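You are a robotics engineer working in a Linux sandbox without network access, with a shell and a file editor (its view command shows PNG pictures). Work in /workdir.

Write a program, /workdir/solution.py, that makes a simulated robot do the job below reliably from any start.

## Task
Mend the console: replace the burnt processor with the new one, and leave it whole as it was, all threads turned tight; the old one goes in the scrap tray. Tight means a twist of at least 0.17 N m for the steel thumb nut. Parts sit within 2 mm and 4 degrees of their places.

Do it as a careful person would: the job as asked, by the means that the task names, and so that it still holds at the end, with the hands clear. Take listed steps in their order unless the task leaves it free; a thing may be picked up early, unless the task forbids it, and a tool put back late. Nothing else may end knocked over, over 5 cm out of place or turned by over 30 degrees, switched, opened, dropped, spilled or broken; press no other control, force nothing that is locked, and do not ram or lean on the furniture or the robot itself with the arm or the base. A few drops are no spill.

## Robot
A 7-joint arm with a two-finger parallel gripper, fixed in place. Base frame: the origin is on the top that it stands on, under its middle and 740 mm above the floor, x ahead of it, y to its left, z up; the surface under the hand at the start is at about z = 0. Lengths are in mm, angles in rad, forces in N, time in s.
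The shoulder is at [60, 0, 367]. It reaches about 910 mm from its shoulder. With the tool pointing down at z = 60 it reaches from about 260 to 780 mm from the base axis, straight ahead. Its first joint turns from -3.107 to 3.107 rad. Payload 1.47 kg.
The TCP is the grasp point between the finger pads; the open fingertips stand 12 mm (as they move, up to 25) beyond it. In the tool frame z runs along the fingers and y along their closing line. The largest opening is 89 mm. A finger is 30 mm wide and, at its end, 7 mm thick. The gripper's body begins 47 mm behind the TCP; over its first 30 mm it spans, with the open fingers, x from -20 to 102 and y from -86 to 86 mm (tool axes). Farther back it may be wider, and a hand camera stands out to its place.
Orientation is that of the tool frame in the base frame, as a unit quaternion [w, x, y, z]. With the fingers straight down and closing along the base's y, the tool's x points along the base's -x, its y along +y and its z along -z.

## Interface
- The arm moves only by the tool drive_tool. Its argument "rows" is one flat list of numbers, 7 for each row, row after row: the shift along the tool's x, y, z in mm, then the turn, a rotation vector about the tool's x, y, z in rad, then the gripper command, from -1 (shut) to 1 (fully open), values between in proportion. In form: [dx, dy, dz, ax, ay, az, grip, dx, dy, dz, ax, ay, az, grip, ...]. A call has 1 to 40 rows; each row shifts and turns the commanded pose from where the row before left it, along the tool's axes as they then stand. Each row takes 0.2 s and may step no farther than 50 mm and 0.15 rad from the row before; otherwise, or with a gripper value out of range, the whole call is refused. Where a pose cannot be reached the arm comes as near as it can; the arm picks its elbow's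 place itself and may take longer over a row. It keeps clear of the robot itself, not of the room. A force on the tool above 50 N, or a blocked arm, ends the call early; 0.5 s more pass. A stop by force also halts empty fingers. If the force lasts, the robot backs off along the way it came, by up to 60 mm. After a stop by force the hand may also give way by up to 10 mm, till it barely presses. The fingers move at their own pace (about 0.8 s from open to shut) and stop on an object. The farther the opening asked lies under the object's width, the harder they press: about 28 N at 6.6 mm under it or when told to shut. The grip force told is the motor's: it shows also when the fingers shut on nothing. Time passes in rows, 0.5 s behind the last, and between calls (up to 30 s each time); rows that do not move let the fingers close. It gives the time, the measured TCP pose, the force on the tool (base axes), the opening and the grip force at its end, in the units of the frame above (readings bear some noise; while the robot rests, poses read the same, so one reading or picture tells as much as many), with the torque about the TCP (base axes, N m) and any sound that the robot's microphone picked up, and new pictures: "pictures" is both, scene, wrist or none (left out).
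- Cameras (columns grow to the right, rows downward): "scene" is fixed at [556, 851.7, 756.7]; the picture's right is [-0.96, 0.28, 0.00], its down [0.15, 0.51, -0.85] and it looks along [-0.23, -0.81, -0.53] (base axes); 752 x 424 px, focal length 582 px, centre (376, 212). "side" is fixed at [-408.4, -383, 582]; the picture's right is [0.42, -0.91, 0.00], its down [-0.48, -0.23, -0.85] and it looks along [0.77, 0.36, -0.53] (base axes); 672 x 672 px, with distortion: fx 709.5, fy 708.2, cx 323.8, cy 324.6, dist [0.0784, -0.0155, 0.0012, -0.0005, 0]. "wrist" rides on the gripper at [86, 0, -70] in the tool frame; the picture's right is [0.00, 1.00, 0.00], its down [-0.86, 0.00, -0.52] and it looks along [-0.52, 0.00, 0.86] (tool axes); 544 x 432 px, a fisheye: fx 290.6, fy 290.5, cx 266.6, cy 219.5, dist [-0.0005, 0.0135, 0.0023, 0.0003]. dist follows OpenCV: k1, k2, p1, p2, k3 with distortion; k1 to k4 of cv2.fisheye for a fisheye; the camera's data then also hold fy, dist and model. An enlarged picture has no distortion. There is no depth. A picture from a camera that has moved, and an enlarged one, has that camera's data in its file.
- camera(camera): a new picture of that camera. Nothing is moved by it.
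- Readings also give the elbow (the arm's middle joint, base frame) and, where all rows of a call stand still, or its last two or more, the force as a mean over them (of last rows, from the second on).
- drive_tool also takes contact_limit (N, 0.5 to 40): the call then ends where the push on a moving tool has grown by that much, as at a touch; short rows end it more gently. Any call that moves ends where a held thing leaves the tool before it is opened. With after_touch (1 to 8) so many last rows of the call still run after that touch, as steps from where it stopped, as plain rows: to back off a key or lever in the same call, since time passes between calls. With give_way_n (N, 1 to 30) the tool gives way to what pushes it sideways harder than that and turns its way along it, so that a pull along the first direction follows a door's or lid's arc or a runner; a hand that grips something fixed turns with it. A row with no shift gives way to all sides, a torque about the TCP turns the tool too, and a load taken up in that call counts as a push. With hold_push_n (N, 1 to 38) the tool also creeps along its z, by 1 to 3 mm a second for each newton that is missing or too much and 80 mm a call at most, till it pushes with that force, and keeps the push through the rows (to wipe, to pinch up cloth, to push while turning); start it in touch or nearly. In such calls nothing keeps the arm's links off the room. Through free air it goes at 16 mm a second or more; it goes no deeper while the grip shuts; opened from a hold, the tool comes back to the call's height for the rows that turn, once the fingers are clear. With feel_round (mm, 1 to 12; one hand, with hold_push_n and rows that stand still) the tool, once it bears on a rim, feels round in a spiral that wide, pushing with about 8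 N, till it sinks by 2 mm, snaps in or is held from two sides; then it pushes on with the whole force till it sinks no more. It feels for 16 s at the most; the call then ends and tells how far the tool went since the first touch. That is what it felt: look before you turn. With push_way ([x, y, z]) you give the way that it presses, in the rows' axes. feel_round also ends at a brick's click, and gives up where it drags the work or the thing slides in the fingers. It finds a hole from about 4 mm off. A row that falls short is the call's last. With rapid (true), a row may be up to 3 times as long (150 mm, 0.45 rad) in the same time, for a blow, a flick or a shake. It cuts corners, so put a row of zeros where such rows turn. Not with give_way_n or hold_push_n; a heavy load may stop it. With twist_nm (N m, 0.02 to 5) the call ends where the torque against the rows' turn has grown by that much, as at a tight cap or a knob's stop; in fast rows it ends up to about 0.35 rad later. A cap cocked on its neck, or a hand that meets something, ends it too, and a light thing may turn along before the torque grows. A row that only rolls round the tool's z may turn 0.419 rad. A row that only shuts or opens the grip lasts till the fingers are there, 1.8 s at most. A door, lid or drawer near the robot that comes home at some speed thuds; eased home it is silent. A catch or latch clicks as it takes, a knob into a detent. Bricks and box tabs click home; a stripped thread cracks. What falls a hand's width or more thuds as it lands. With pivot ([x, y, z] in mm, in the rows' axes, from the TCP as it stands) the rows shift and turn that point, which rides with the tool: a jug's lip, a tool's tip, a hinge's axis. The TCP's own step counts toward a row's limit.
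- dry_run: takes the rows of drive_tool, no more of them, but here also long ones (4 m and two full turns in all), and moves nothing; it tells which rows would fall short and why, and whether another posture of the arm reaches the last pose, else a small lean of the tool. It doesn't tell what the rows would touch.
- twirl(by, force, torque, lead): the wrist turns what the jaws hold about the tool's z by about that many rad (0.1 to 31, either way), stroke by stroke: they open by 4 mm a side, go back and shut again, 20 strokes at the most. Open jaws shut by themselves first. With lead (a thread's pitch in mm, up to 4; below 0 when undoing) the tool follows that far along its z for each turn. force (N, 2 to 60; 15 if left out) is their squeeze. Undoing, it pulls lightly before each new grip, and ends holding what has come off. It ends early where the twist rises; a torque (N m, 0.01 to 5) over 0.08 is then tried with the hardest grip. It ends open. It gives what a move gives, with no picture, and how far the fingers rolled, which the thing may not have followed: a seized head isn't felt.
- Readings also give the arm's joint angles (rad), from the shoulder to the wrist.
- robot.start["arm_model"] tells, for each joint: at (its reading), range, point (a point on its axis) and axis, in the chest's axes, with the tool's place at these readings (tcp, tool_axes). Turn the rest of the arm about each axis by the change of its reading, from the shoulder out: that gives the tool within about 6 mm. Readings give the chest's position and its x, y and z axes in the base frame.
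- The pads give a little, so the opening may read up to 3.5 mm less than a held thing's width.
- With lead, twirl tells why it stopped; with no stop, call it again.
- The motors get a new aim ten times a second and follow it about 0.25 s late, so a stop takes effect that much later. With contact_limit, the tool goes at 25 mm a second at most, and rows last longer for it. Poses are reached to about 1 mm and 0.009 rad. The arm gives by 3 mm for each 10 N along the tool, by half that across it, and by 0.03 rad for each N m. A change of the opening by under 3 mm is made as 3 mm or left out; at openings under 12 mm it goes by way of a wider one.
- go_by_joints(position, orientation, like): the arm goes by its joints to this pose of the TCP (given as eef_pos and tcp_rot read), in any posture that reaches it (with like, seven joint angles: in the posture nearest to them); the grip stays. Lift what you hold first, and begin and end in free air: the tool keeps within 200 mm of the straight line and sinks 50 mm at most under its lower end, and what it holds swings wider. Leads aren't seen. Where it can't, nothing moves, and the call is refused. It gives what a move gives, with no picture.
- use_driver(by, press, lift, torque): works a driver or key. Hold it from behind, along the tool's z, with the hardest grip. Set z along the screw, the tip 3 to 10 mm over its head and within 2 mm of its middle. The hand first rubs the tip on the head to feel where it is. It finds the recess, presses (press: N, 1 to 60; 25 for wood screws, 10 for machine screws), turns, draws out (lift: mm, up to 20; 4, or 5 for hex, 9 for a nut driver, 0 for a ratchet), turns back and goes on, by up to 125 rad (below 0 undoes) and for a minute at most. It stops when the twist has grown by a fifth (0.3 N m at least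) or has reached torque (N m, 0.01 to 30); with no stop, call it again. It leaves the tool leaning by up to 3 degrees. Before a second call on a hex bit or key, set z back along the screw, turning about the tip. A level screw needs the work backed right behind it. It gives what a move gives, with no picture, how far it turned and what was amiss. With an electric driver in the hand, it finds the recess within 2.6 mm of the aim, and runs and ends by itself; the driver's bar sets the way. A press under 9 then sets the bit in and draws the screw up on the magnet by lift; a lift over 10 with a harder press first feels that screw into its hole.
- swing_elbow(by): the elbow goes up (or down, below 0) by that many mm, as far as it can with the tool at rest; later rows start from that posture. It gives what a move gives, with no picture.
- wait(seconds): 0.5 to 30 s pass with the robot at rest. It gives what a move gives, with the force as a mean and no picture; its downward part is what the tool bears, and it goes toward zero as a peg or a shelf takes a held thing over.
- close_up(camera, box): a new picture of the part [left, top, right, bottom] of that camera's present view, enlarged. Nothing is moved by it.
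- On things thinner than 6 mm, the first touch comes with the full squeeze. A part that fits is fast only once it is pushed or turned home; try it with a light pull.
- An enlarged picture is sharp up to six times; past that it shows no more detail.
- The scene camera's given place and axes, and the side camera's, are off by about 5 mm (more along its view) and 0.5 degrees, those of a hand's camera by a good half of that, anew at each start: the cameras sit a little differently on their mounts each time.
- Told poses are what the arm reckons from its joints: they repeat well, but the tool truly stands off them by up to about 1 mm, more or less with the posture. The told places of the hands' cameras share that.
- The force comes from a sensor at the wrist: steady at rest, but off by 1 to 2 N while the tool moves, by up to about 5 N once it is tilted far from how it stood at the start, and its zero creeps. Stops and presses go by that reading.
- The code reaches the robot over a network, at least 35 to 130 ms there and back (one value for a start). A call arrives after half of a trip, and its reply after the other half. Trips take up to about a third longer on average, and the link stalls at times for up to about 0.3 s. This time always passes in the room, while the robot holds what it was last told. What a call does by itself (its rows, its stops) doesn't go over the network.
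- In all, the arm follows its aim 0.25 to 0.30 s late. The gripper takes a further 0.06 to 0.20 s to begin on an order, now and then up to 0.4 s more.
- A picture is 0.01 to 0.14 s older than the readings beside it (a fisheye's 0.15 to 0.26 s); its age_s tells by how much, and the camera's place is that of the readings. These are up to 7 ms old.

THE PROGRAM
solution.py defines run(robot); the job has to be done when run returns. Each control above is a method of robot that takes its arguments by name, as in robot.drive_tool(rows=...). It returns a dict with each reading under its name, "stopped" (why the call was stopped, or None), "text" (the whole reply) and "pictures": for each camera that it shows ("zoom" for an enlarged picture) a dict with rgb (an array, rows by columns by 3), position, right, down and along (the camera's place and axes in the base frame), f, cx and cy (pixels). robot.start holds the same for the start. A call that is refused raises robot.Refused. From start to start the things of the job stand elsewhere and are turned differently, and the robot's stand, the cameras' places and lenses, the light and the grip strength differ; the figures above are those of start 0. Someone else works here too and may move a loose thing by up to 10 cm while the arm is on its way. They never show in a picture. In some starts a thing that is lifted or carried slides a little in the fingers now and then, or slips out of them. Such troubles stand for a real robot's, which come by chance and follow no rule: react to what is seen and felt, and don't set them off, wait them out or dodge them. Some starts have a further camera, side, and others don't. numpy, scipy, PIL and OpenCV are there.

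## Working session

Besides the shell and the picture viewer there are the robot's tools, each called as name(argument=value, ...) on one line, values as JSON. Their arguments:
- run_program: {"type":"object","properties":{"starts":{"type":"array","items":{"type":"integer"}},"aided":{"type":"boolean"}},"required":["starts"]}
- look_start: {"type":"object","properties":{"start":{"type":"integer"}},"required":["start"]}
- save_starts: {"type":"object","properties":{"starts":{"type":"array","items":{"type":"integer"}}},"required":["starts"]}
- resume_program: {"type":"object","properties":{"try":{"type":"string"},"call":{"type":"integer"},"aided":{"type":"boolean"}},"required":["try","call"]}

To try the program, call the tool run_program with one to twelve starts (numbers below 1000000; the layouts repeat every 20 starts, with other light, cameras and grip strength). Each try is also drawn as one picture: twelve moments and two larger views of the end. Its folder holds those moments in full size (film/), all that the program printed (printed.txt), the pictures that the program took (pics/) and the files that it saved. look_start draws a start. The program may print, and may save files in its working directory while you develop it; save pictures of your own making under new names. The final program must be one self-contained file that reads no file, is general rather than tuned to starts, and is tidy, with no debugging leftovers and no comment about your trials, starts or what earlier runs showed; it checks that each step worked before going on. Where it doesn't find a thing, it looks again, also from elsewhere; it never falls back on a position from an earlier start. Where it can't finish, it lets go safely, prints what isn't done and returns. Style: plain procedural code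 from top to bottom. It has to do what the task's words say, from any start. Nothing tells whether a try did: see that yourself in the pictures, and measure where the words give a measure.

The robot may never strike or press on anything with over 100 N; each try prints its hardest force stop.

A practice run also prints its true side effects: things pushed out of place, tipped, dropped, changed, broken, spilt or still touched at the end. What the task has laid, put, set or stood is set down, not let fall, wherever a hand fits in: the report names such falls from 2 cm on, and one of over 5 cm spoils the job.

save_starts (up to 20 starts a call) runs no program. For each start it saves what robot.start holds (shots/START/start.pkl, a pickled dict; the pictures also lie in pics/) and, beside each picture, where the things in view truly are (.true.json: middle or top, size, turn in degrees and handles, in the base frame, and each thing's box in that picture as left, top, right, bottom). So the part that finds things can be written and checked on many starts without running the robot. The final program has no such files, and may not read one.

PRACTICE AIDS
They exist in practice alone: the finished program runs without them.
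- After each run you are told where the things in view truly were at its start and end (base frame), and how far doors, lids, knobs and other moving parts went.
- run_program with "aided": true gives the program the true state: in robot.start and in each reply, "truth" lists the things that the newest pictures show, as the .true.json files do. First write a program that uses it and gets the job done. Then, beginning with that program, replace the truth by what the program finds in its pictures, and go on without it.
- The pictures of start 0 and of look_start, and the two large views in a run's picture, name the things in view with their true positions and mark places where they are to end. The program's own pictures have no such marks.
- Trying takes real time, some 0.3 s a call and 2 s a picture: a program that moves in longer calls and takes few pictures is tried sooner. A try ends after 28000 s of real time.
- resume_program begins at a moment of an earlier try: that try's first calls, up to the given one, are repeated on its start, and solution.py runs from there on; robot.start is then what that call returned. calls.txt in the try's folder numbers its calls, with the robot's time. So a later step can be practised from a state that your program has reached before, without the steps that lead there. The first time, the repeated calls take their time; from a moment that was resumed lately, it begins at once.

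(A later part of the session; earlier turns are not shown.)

View /tmp/m.png

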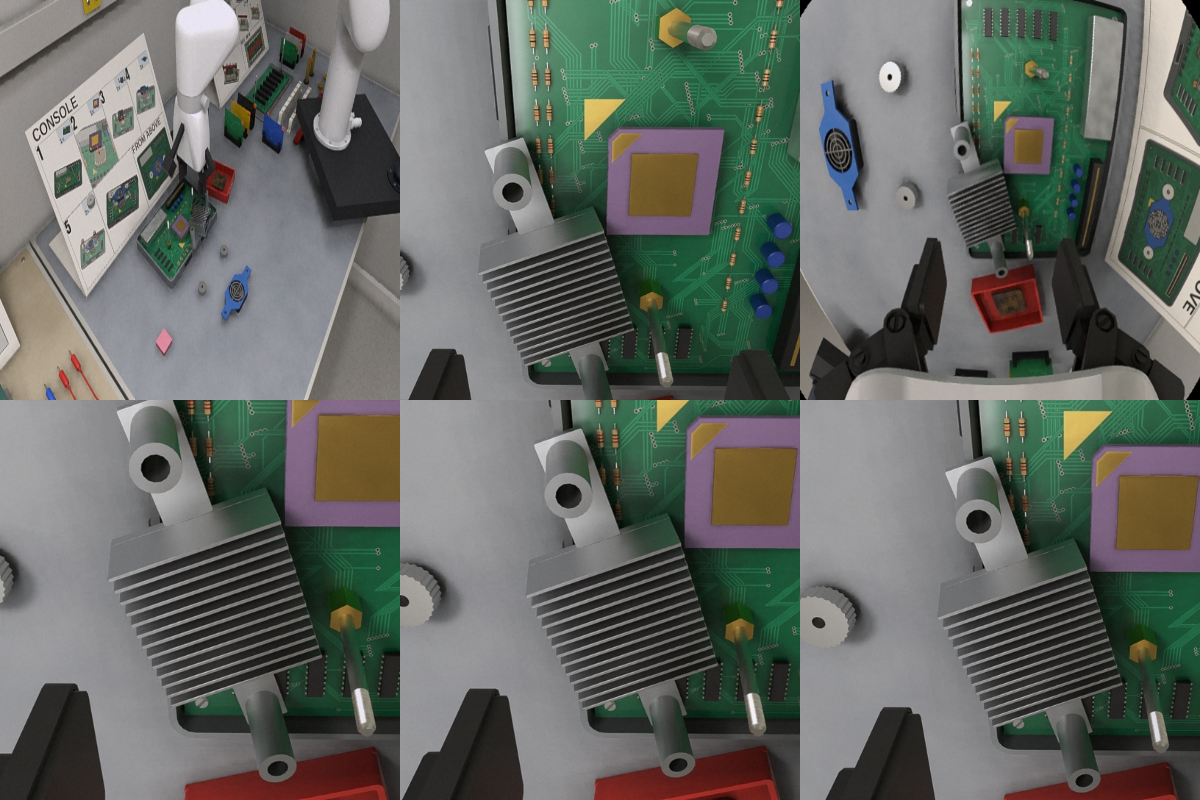

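```bash
cd /workdir && wc -l src/*.py && cat src/a_head.py src/e_arm.py src/f_look.py
```

```text
   33 src/a_head.py
  129 src/b_camera.py
  184 src/c_edges.py
  111 src/d_shapes.py
  135 src/e_arm.py
  271 src/f_look.py
  332 src/g_handle.py
  162 src/h_job.py
 1357 total
"""Replaces the console's burnt processor.

Things are found by fitting their edges to the hand camera's pictures. Each is looked at again right before it is
taken, and measured in the fingers before it is set down. Lengths are in mm, angles in rad, poses 4 x 4 matrices.
"""
from itertools import permutations

import cv2
import numpy as np
from scipy.spatial.transform import Rotation

SHOULDER = np.array([60.0, 0.0, 367.0])
FULL_OPENING = 88.7
STUD_X, STUD_TOP = 56.0, 83.0
PITCH, THREAD, STROKE = 0.8, 5.3, 2.8
TIGHTENING_TORQUE, LEAST_TORQUE = 0.28, 0.2
LOW_CARRY, TRAVEL_HEIGHT, OVERVIEW_HEIGHT = 48.0, 140.0, 310.0
GAP = 14.0
WEAKEST_EDGE = 2.5
LYING, TILTED = (5, 5, 8, 0.01, 0.01, 0.05), (5, 5, 10, 0.15, 0.15, 0.1)
MAP_HALF, MAP_STEP = 360.0, 3.0

# hue and its range in degrees, least and most saturation
COLOURS = {"blue": (217, 18, 0.3, 1), "green": (145, 30, 0.2, 1), "red": (3, 14, 0.45, 1),
           "purple": (295, 35, 0.1, 0.6), "brown": (22, 28, 0.18, 0.8),
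           "grey": (0, 180, 0, 0.25)}

STATE = {}


class Stuck(Exception):
    """The job cannot go on."""

# ---------------------------------------------------------------- moving the arm

def hand_pose(xyz, heading, lean=0.0):
    """The fingers down, the camera's side toward the heading; lean swings the fingertips that way."""
    return pose(xyz, heading) @ motion(turn=[np.pi, 0, 0]) @ motion(turn=[0, lean, 0])


def heading_of(tool):
    return np.arctan2(tool[0, 1], -tool[1, 1])


def lean_of(tool):
    return np.arctan2(tool[2, 0], -tool[2, 2])


def polar(point):
    """Radius and bearing about the arm's first joint."""
    x, y = point[0] - SHOULDER[0], point[1] - SHOULDER[1]
    return np.hypot(x, y), np.arctan2(y, x)


def from_polar(radius, bearing, z):
    return np.array([SHOULDER[0] + radius * np.cos(bearing), SHOULDER[1] + radius * np.sin(bearing), z])


def roll_of(tool):
    """The last joint's angle at this pose, with the elbow up."""
    return wrap(polar(tool[:3, 3])[1] - heading_of(tool))


def in_reach(tool):
    """Whether the wrist joint, which is 247 mm behind the TCP and 76 mm off the tool's axis, is in the arm's span."""
    way, along = apply(tool, [0, 0, -247]) - SHOULDER, tool[:3, 2]
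    return np.hypot(way @ along, np.linalg.norm(np.cross(way, along)) - 76) < 644


def note(reply):
    w, x, y, z = reply["tcp_rot"]
    STATE["tool"] = motion(reply["eef_pos"] + STATE["bias"], Rotation.from_quat([x, y, z, w]).as_rotvec())
    STATE["width"], STATE["joints"], STATE["load"] = reply["grip_width"], reply["joint angles"], -reply["ft_force"][2]
    return reply


def grip_command():
    return float(np.clip(2 * STATE["opening"] / FULL_OPENING - 1, -1, 1))


def drive(robot, targets, step=45.0, **options):
    """Moves the tool in straight lines through the poses; tells whether it got there."""
    rows, passed = [], [STATE["aim"]]
    for target in targets:
        shift = target[:3, 3] - passed[-1][:3, 3]
        turn = Rotation.from_matrix(passed[-1][:3, :3].T @ target[:3, :3]).as_rotvec()
        count = int(max(np.linalg.norm(shift) / step, np.linalg.norm(turn) / 0.14)) + 1
        for _ in range(count):
            row = np.r_[passed[-1][:3, :3].T @ shift, turn] / count
            rows.append([*map(float, row), grip_command()])
            passed.append(passed[-1] @ motion(row[:3], row[3:]))
    for first in range(0, len(rows), 40):
        reply = note(robot.drive_tool(rows=sum(rows[first:first + 40], []), **options))
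        if reply["stopped"] or any(key.startswith("out of reach") for key in reply):
            STATE["aim"] = STATE["tool"]
            return False
    in_step = np.linalg.norm(passed[-1][:3, 3] - STATE["tool"][:3, 3]) < 3.5
    STATE["aim"] = passed[-1] if in_step else STATE["tool"]
    return True


def set_fingers(robot, opening):
    STATE["opening"] = opening
    if note(robot.drive_tool(rows=[0, 0, 0, 0, 0, 0, grip_command()]))["stopped"]:
        STATE["aim"] = STATE["tool"]


def roll(robot, by, step=0.41, **options):
    """Turns the hand about its own axis; gives the reason why it stopped short, or None."""
    count = int(abs(by) / step) + 1
    rows = [0, 0, 0, 0, 0, float(by) / count, grip_command()] * count
    stopped = note(robot.drive_tool(rows=rows, **options))["stopped"]
    STATE["aim"] = STATE["tool"] if stopped else STATE["aim"] @ motion(turn=[0, 0, by])
    return stopped


def rise(robot, height):
    if STATE["aim"][2, 3] < height - 1:
        drive(robot, [raised(STATE["aim"], height - STATE["aim"][2, 3])], 30)


def poses_along(points, target, height):
    """Poses at the height over the points, on which the hand rolls and leans evenly from its pose to the target's."""
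    start = STATE["aim"]
    wrist = STATE["joints"][6] + wrap(roll_of(start) - STATE["joints"][6])
    turns = np.linspace([wrist, lean_of(start)], [roll_of(target), lean_of(target)], len(points))
    return [hand_pose([*point[:2], height], polar(point)[1] - wrist, lean) for point, (wrist, lean) in zip(points, turns)]


def travel(robot, target, height):
    """Goes up to the height, round the base to above the target, and down to it; tells whether it got there."""
    a, b = polar(STATE["aim"][:3, 3]), polar(target[:3, 3])
    length = np.hypot(b[0] - a[0], max(a[0], b[0]) * (b[1] - a[1]))
    turn = abs(b[1] - a[1]) + abs(roll_of(target) - STATE["joints"][6])
    points = [from_polar(*place, 0) for place in np.linspace(a, b, int(max(length / 43, turn / 0.135)) + 2)]
    return drive(robot, [*poses_along(points, target, max(height, target[2, 3], STATE["aim"][2, 3])), target])


def line_up(robot, target):
    """Brings the measured pose onto a target close by; the arm heeds small corrections only as part of a move."""
    drive(robot, [target], 15)
    for _ in range(4):
        note(robot.wait(seconds=0.5))
        turn = Rotation.from_matrix(target[:3, :3] @ STATE["tool"][:3, :3].T).as_rotvec()
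        if distance(target, STATE["tool"]) < 0.35 and abs(turn[2]) < 0.005:
            break
        aim = motion(turn=0.8 * turn) @ STATE["aim"]
        aim[:3, 3] = STATE["aim"][:3, 3] + 0.8 * (target[:3, 3] - STATE["tool"][:3, 3])
        drive(robot, [raised(aim, 3), aim])


def lower(robot, by, limit, step=4.0):
    """Goes straight down, or up, till a touch; tells whether it went the whole way."""
    return drive(robot, [raised(STATE["aim"], -by)], step, contact_limit=limit)


def raise_elbow(robot):
    """Brings the arm into its plain posture, with the elbow up."""
    if abs(STATE["joints"][2]) < 0.3:
        return
    aim = STATE["aim"]
    x, y, z, w = map(float, Rotation.from_matrix(aim[:3, :3]).as_quat())
    plain = [float(polar(aim[:3, 3])[1]), -0.2, 0.0, 2.1, 0.0, 1.1, float(roll_of(aim))]
    try:
        note(robot.go_by_joints(position=aim[:3, 3].tolist(), orientation=[w, x, y, z], like=plain))
    except robot.Refused:
        note(robot.swing_elbow(by=300))

# ---------------------------------------------------------------- finding things

def place_of(name):
    """Where a thing is thought to be: in the hand, on its seat or on its own."""
    if name == STATE["held"]:
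        return STATE["tool"] @ STATE["in_hand"]
    if name in STATE["seated"]:
        return STATE["places"]["console"] @ THINGS[name]["seat"]
    return STATE["places"][name]


def others(name):
    """The known things but this one, as pairs of shape and pose."""
    return [(THINGS[other], place_of(other)) for other in STATE["places"] if other != name]


def covers_for(name):
    return [(shape["boxes"], T) for shape, T in others(name)]


def hand_view(picture):
    return dict(make_view(picture, True), tool=STATE["tool"], hand=[(hand_boxes(STATE["width"]), STATE["tool"])])


def look_wide(robot):
    note(robot.wait(seconds=0.5))
    return hand_view(robot.camera(camera="wrist")["pictures"]["wrist"])


def look_at(robot, shape, T, margin=12.0):
    """An enlarged picture of the hand camera round the shape at T."""
    note(robot.wait(seconds=0.5))
    lens = dict(STATE["lens"], told=STATE["tool"] @ STATE["mount"])
    points = apply(T, shape["edges"][::3, :3])
    pixels = project(lens, np.vstack([points + margin * step for step in np.vstack([np.eye(3)[:2], -np.eye(3)[:2]])]))
    low, high = (np.clip(corner, (70, 8), (470, 408)) for corner in (pixels.min(0), pixels.max(0)))
    half = np.clip((high - low).max() / 2, 45, 175)
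    middle = np.clip((low + high) / 2, half, np.array(lens["rgb"].shape[1::-1]) - half)
    box = [int(x) for x in (*(middle - half), *(middle + half))]
    return hand_view(robot.close_up(camera="wrist", box=box)["pictures"]["zoom"])


def coloured_right(view, shape, T):
    """Whether a round or square thing, whose edges alone could deceive, shows its colour at T."""
    if shape["period"] >= np.pi:
        return True
    colour, spots = shape["colours"][0]
    points = apply(T, spots)
    pixels = project(view, points)
    pixels = pixels[inside(view, pixels) & ~behind(view, points, view["hand"])].astype(int)
    return len(pixels) > 0 and has_colour(view["rgb"], colour)[pixels[:, 1], pixels[:, 0]].mean() > 0.3


def turns_of(shape):
    """The yaws at which the shape is sought."""
    return np.arange(0, shape["period"], max(3.5 / shape["radius"], 0.05)) if shape["period"] else np.zeros(1)


def best_fit(view, shape, guesses, spread, covers, least=0.6):
    """The pose near one of the guesses that the picture confirms best, or None."""
    fits = [fit_pose(view, shape, T, spread, covers) for T in guesses]
    fits = [(T, share) for T, share in fits if share > least and coloured_right(view, shape, T)]
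    return max(fits, key=lambda fit: fit[1])[0] if fits else None


def at_rest(view, shape, T, covers):
    """The pose made exact by the level that the thing lies on, where the picture bears that out."""
    ray = T[:3, 3] - camera_pose(view)[:3, 3]
    drop = min((level - T[2, 3] for level in shape["levels"]), key=abs)
    if abs(drop) > 0.03 * abs(ray[2]):
        return T
    guess = pose(T[:3, 3] + ray * drop / ray[2], yaw_of(T))
    flat, share = fit_pose(view, shape, guess, (2, 2, 0.05, 0.001, 0.001, 0.03), covers, (2, 1.5, 0.8))
    return flat if share > agreement(view, shape, T, covers) - 0.15 else T


def find_in(view, name, guess, reach, spread=LYING):
    """The pose of a thing that the picture shows within reach of the guess, or None."""
    shape, covers = THINGS[name], covers_for(name)
    T = None if shape["keyed"] else best_fit(view, shape, [guess], spread, covers, 0.8)
    if T is None:
        yaws = np.linspace(-0.4, 0.4, 41) if name == "console" else wrap(turns_of(shape), shape["period"] or 1)
        guesses = [guess, *scan(view, shape, guess, reach, yaws, 3)]
        if shape["keyed"]:
            guesses = [T @ pose([0, 0, 0], k * np.pi / 2) for T in guesses for k in range(4)]
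        else:
            guesses += [guess @ pose([x, y, 0]) for x, y in ring(0, 0, 6, 0, count=8)[:, :2]]
        T = best_fit(view, shape, guesses, spread, covers, 0.6 if name == "console" else 0.72)
    return T if T is None or name == "console" else at_rest(view, shape, T, covers)


def find_fallen(view, name, point):
    """The pose of a part that lies tilted, or on top of something, near the point; or None."""
    shape, covers = THINGS[name], covers_for(name)
    tilts = [(0, 0, 0), *ring(0, 0, 0.22, 0, count=6)[:, :3], *ring(0, 0, 0.48, 0, count=12)[:, :3]]
    guesses = [T for level in (10, 35, 60) for tilt in tilts
               for T in scan(view, shape, motion([*point[:2], level], tilt), 90, turns_of(shape), 1)]
    fits = sorted((fit_pose(view, shape, T, TILTED, covers, (6, 4, 2.5, 1.5)) for T in guesses), key=lambda fit: -fit[1])
    turns = np.arange(4) * np.pi / 2 if shape["keyed"] else [0]
    return best_fit(view, shape, [T @ pose([0, 0, 0], turn) for T, _ in fits[:5] for turn in turns], TILTED, covers, 0.72)


def sight(robot, name, guess, reach, spread=LYING):
    """Looks from where the hand is for a thing within reach of the guess; gives its pose or None."""
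    return find_in(look_at(robot, THINGS[name], guess, reach), name, guess, reach, spread)


def levelled(T):
    return pose(T[:3, 3], yaw_of(T))


def viewpoint(point, heading, height):
    """A pose in reach from which the hand camera sees the point."""
    radius, bearing = polar(point)
    lean = np.clip((radius - 680) / 250, 0, 0.7)
    if lean > 0 or abs(wrap(bearing - heading)) > 2.2:
        heading = bearing
    return hand_pose(from_polar(np.clip(radius, 200 if height < 200 else 280, 690), bearing, height), heading, lean)


def find_console(robot):
    """Takes the fixed cameras' word for where the console is, and looks there from above."""
    views = [make_view(picture, camera == "wrist") for camera, picture in robot.start["pictures"].items()]
    for attempt in range(4):
        fits = [fit_pose(view, WHOLE_CONSOLE, T, (8, 8, 5, 0.01, 0.01, 0.08), reaches=(8, 5, 3, 2)) for view in views
                for T in scan(view, WHOLE_CONSOLE, pose([*SHOULDER[:2], 0]), 720, np.arange(0, 2 * np.pi, 0.1), 3)]
        for guess, _ in sorted(fits, key=lambda fit: -fit[1])[:2]:
            travel(robot, viewpoint(guess[:3, 3], yaw_of(guess), OVERVIEW_HEIGHT + 40), OVERVIEW_HEIGHT + 70)
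            raise_elbow(robot)
            view = look_at(robot, WHOLE_CONSOLE, guess, 100)
            guesses = scan(view, WHOLE_CONSOLE, pose([*guess[:2, 3], 0]), 180, np.arange(0, 2 * np.pi, 0.05))
            T = best_fit(view, WHOLE_CONSOLE, guesses, (5, 5, 3, 0.005, 0.005, 0.05), ())
            if T is not None:
                return pose([*T[:2, 3], 0], yaw_of(T))
        radius, bearing = polar(STATE["aim"][:3, 3])
        travel(robot, viewpoint(from_polar(350, bearing + 0.5 * (-1) ** attempt, 0), bearing, 420), 420)
        views = [look_wide(robot)] + [make_view(robot.camera(camera=camera)["pictures"][camera], False)
                                      for camera in robot.start["pictures"] if camera != "wrist"]
    raise Stuck("the console was not found")


def track_console(robot):
    """Measures the console anew from where the hand is; tells whether it is where it was thought to be."""
    before = STATE["places"]["console"]
    T = sight(robot, "console", before, 15, (3, 3, 0.5, 0.002, 0.002, 0.03))
    if T is None:
        T = sight(robot, "console", before, 120, (3, 3, 1, 0.003, 0.003, 0.05))
    if T is None:
        T = search(robot, "console")
    STATE["places"]["console"] = levelled(T)
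    return distance(T, before) < 6 and abs(wrap(yaw_of(T) - yaw_of(before))) < 0.1


def fit_mount(views):
    """Fits the hand camera's error and the console's place to the views; tells whether they all agree."""
    console = place_of("console")
    seen = [find_in(view, "console", console, 20, (5, 5, 5, 0.01, 0.01, 0.03)) for view in views]
    if any(T is None for T in seen):
        return False
    parts = [(name, np.linalg.inv(console) @ place_of(name)) for name in ("console", "fan", *NUTS)]

    def placed(x):
        STATE["mount_error"] = motion(x[:3], x[3:6])
        STATE["places"]["console"] = console @ pose([x[6], x[7], 0], x[8])
        return place_of("console")

    def gaps(x):
        return np.concatenate([edge_gaps(match, shape, placed(x) @ seat) for match, shape, seat in matches])

    x = np.zeros(9)
    for tolerance, reach in ((10, 1.5), (1, 1.5), (0.3, 1), (0.3, 0.8)):
        matches = [(match_edges(view, THINGS[name], T @ seat, reach, covers_for(name)), THINGS[name], seat)
                   for view, T in zip(views, seen) for name, seat in parts]
        x = robust_fit(gaps, x, (3, 3, 4, 0.006, 0.006, 0.006, 6, 6, 0.03), tolerance)
        seen = [placed(x)] * len(views)
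    return all(agreement(view, THINGS["console"], placed(x), covers_for("console")) > 0.6 for view in views)


def fit_bias(views):
    """Fits by how much the told TCP stands sideways off the place that the camera's told poses give it."""
    slopes = np.vstack([np.hstack([view["tool"][:3, :3], np.eye(3)[:, :2]]) for view in views])
    gaps = np.concatenate([view["told"][:3, 3] - view["tool"][:3, 3] for view in views])
    STATE["bias"][:2] = np.linalg.lstsq(slopes, gaps, rcond=None)[0][3:]
    STATE["tool"], STATE["aim"] = (pose(STATE["bias"]) @ STATE[key] for key in ("tool", "aim"))


def calibrate(robot):
    """Finds how the hand camera sits on its mount, from views of the console with the hand turned several ways."""
    for attempt in range(3):
        console, views = place_of("console"), []
        for height, turn in ((230, 0.0), (160, -2.0), (160, 0.9), (160, 0.0)):
            travel(robot, viewpoint(console[:3, 3], yaw_of(console) + turn + 0.2 * attempt, height), height)
            views.append(look_at(robot, THINGS["console"], console))
        if fit_mount(views):
            fit_bias(views)
            return
        STATE["mount_error"] = np.eye(4)
        STATE["places"]["console"] = find_console(robot)
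    raise Stuck("the hand camera could not be calibrated")


def spot_in(robot, view, name, centre):
    """Seeks a thing in a wide picture and checks each likely place in an enlarged one; gives its pose or None."""
    shape = THINGS[name]
    twins = [STATE["places"][other] for other in NUTS if name in NUTS and other != name and other not in STATE["seated"]]
    for level in (0,) if name in ("console", "tray") else (3, 18):
        for guess in scan(view, shape, pose([*centre[:2], level], yaw_of(place_of("console"))), 330, turns_of(shape)):
            if not coloured_right(view, shape, guess) or fit_pose(view, shape, guess, LYING)[1] < 0.35:
                continue
            T = sight(robot, name, guess, 12)
            if T is not None and all(distance(T, twin) > 15 for twin in twins):
                return T
    return None


def lookouts():
    """Points round the console from above which the whole work place is seen."""
    return apply(place_of("console"), [(190, 60, 0), (-120, 60, 0), (40, 190, 0), (-300, 20, 0), (230, -40, 0), (0, 0, 0)])


def search(robot, name):
    """Looks for a thing from several places, first where it was last, and there also for one that has fallen."""
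    last = [STATE["places"][name][:3, 3]] * 2 if name in STATE["places"] else []
    for k, point in enumerate([*last, *lookouts()]):
        travel(robot, viewpoint(point, yaw_of(place_of("console")) + 1.6 * (k == 1), 230), 230)
        T = spot_in(robot, look_wide(robot), name, point)
        if T is None and k < len(last) and "seat" in THINGS[name]:
            T = find_fallen(look_at(robot, THINGS[name], pose([*point[:2], 20]), 70), name, point)
        if T is not None:
            return T
    raise Stuck(f"the {name} was not found")


def bench_in(view):
    """Which cells of the bench's map the picture shows bare."""
    half, frame = (MAP_HALF, MAP_HALF), STATE["map_frame"]
    rgb, seen = top_view(view, frame, half, MAP_STEP, 0)
    gx, gy = gradients(np.log(rgb + 10), 0.8)
    smooth = np.hypot(gx, gy).max(2) < 0.03
    grey = (rgb.min(2) > 0.86 * rgb.max(2)) & (rgb.mean(2) > 70) & (rgb.mean(2) < 200)
    seen &= np.linalg.norm(grid_points(frame, half, MAP_STEP, 0) - camera_pose(view)[:3, 3], axis=2) < 2 * view["told"][2, 3]
    return smooth & grey & (cv2.erode(seen.astype(np.uint8), np.ones((5, 5), np.uint8)) > 0)


def cells_near(points, radius):
    """The cells of the bench's map within the radius of the points' hull."""
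    cells = np.round((apply(np.linalg.inv(STATE["map_frame"]), points)[:, :2] + MAP_HALF) / MAP_STEP).astype(np.int32)
    mask = cv2.fillConvexPoly(np.zeros(STATE["bench"].shape, np.uint8), cv2.convexHull(cells), 1)
    return cv2.distanceTransform(1 - mask, cv2.DIST_L2, 3) * MAP_STEP <= radius


def survey(robot):
    """Finds the tray and the new processor, and maps where the bench is bare and where nothing tall can stand."""
    STATE["map_frame"], bare = place_of("console"), False
    for point in lookouts()[:3]:
        travel(robot, viewpoint(point, yaw_of(place_of("console")), OVERVIEW_HEIGHT), OVERVIEW_HEIGHT)
        view = look_wide(robot)
        bare = bare | bench_in(view)
        for name in ("new processor", "tray"):
            T = None if name in STATE["places"] else spot_in(robot, view, name, point)
            if T is not None:
                STATE["places"][name] = levelled(T)
    for name in ("new processor", "tray"):
        if name not in STATE["places"]:
            STATE["places"][name] = levelled(search(robot, name))
    _, patches = cv2.connectedComponents(cv2.morphologyEx(bare.astype(np.uint8), cv2.MORPH_OPEN, np.ones((5, 5), np.uint8)))
    rim = np.round((outline(rectangle(0, -14, 135, 98), 0)[:, :2] + MAP_HALF) / MAP_STEP).astype(int)
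    STATE["bench"] = np.isin(patches, patches[rim[:, 1], rim[:, 0]]) & (patches > 0)
    known = [cells_near(apply(T, shape["edges"][:, :3]), 45) for shape, T in others(None)]
    STATE["low"] = np.any([STATE["bench"], *known], 0)
```

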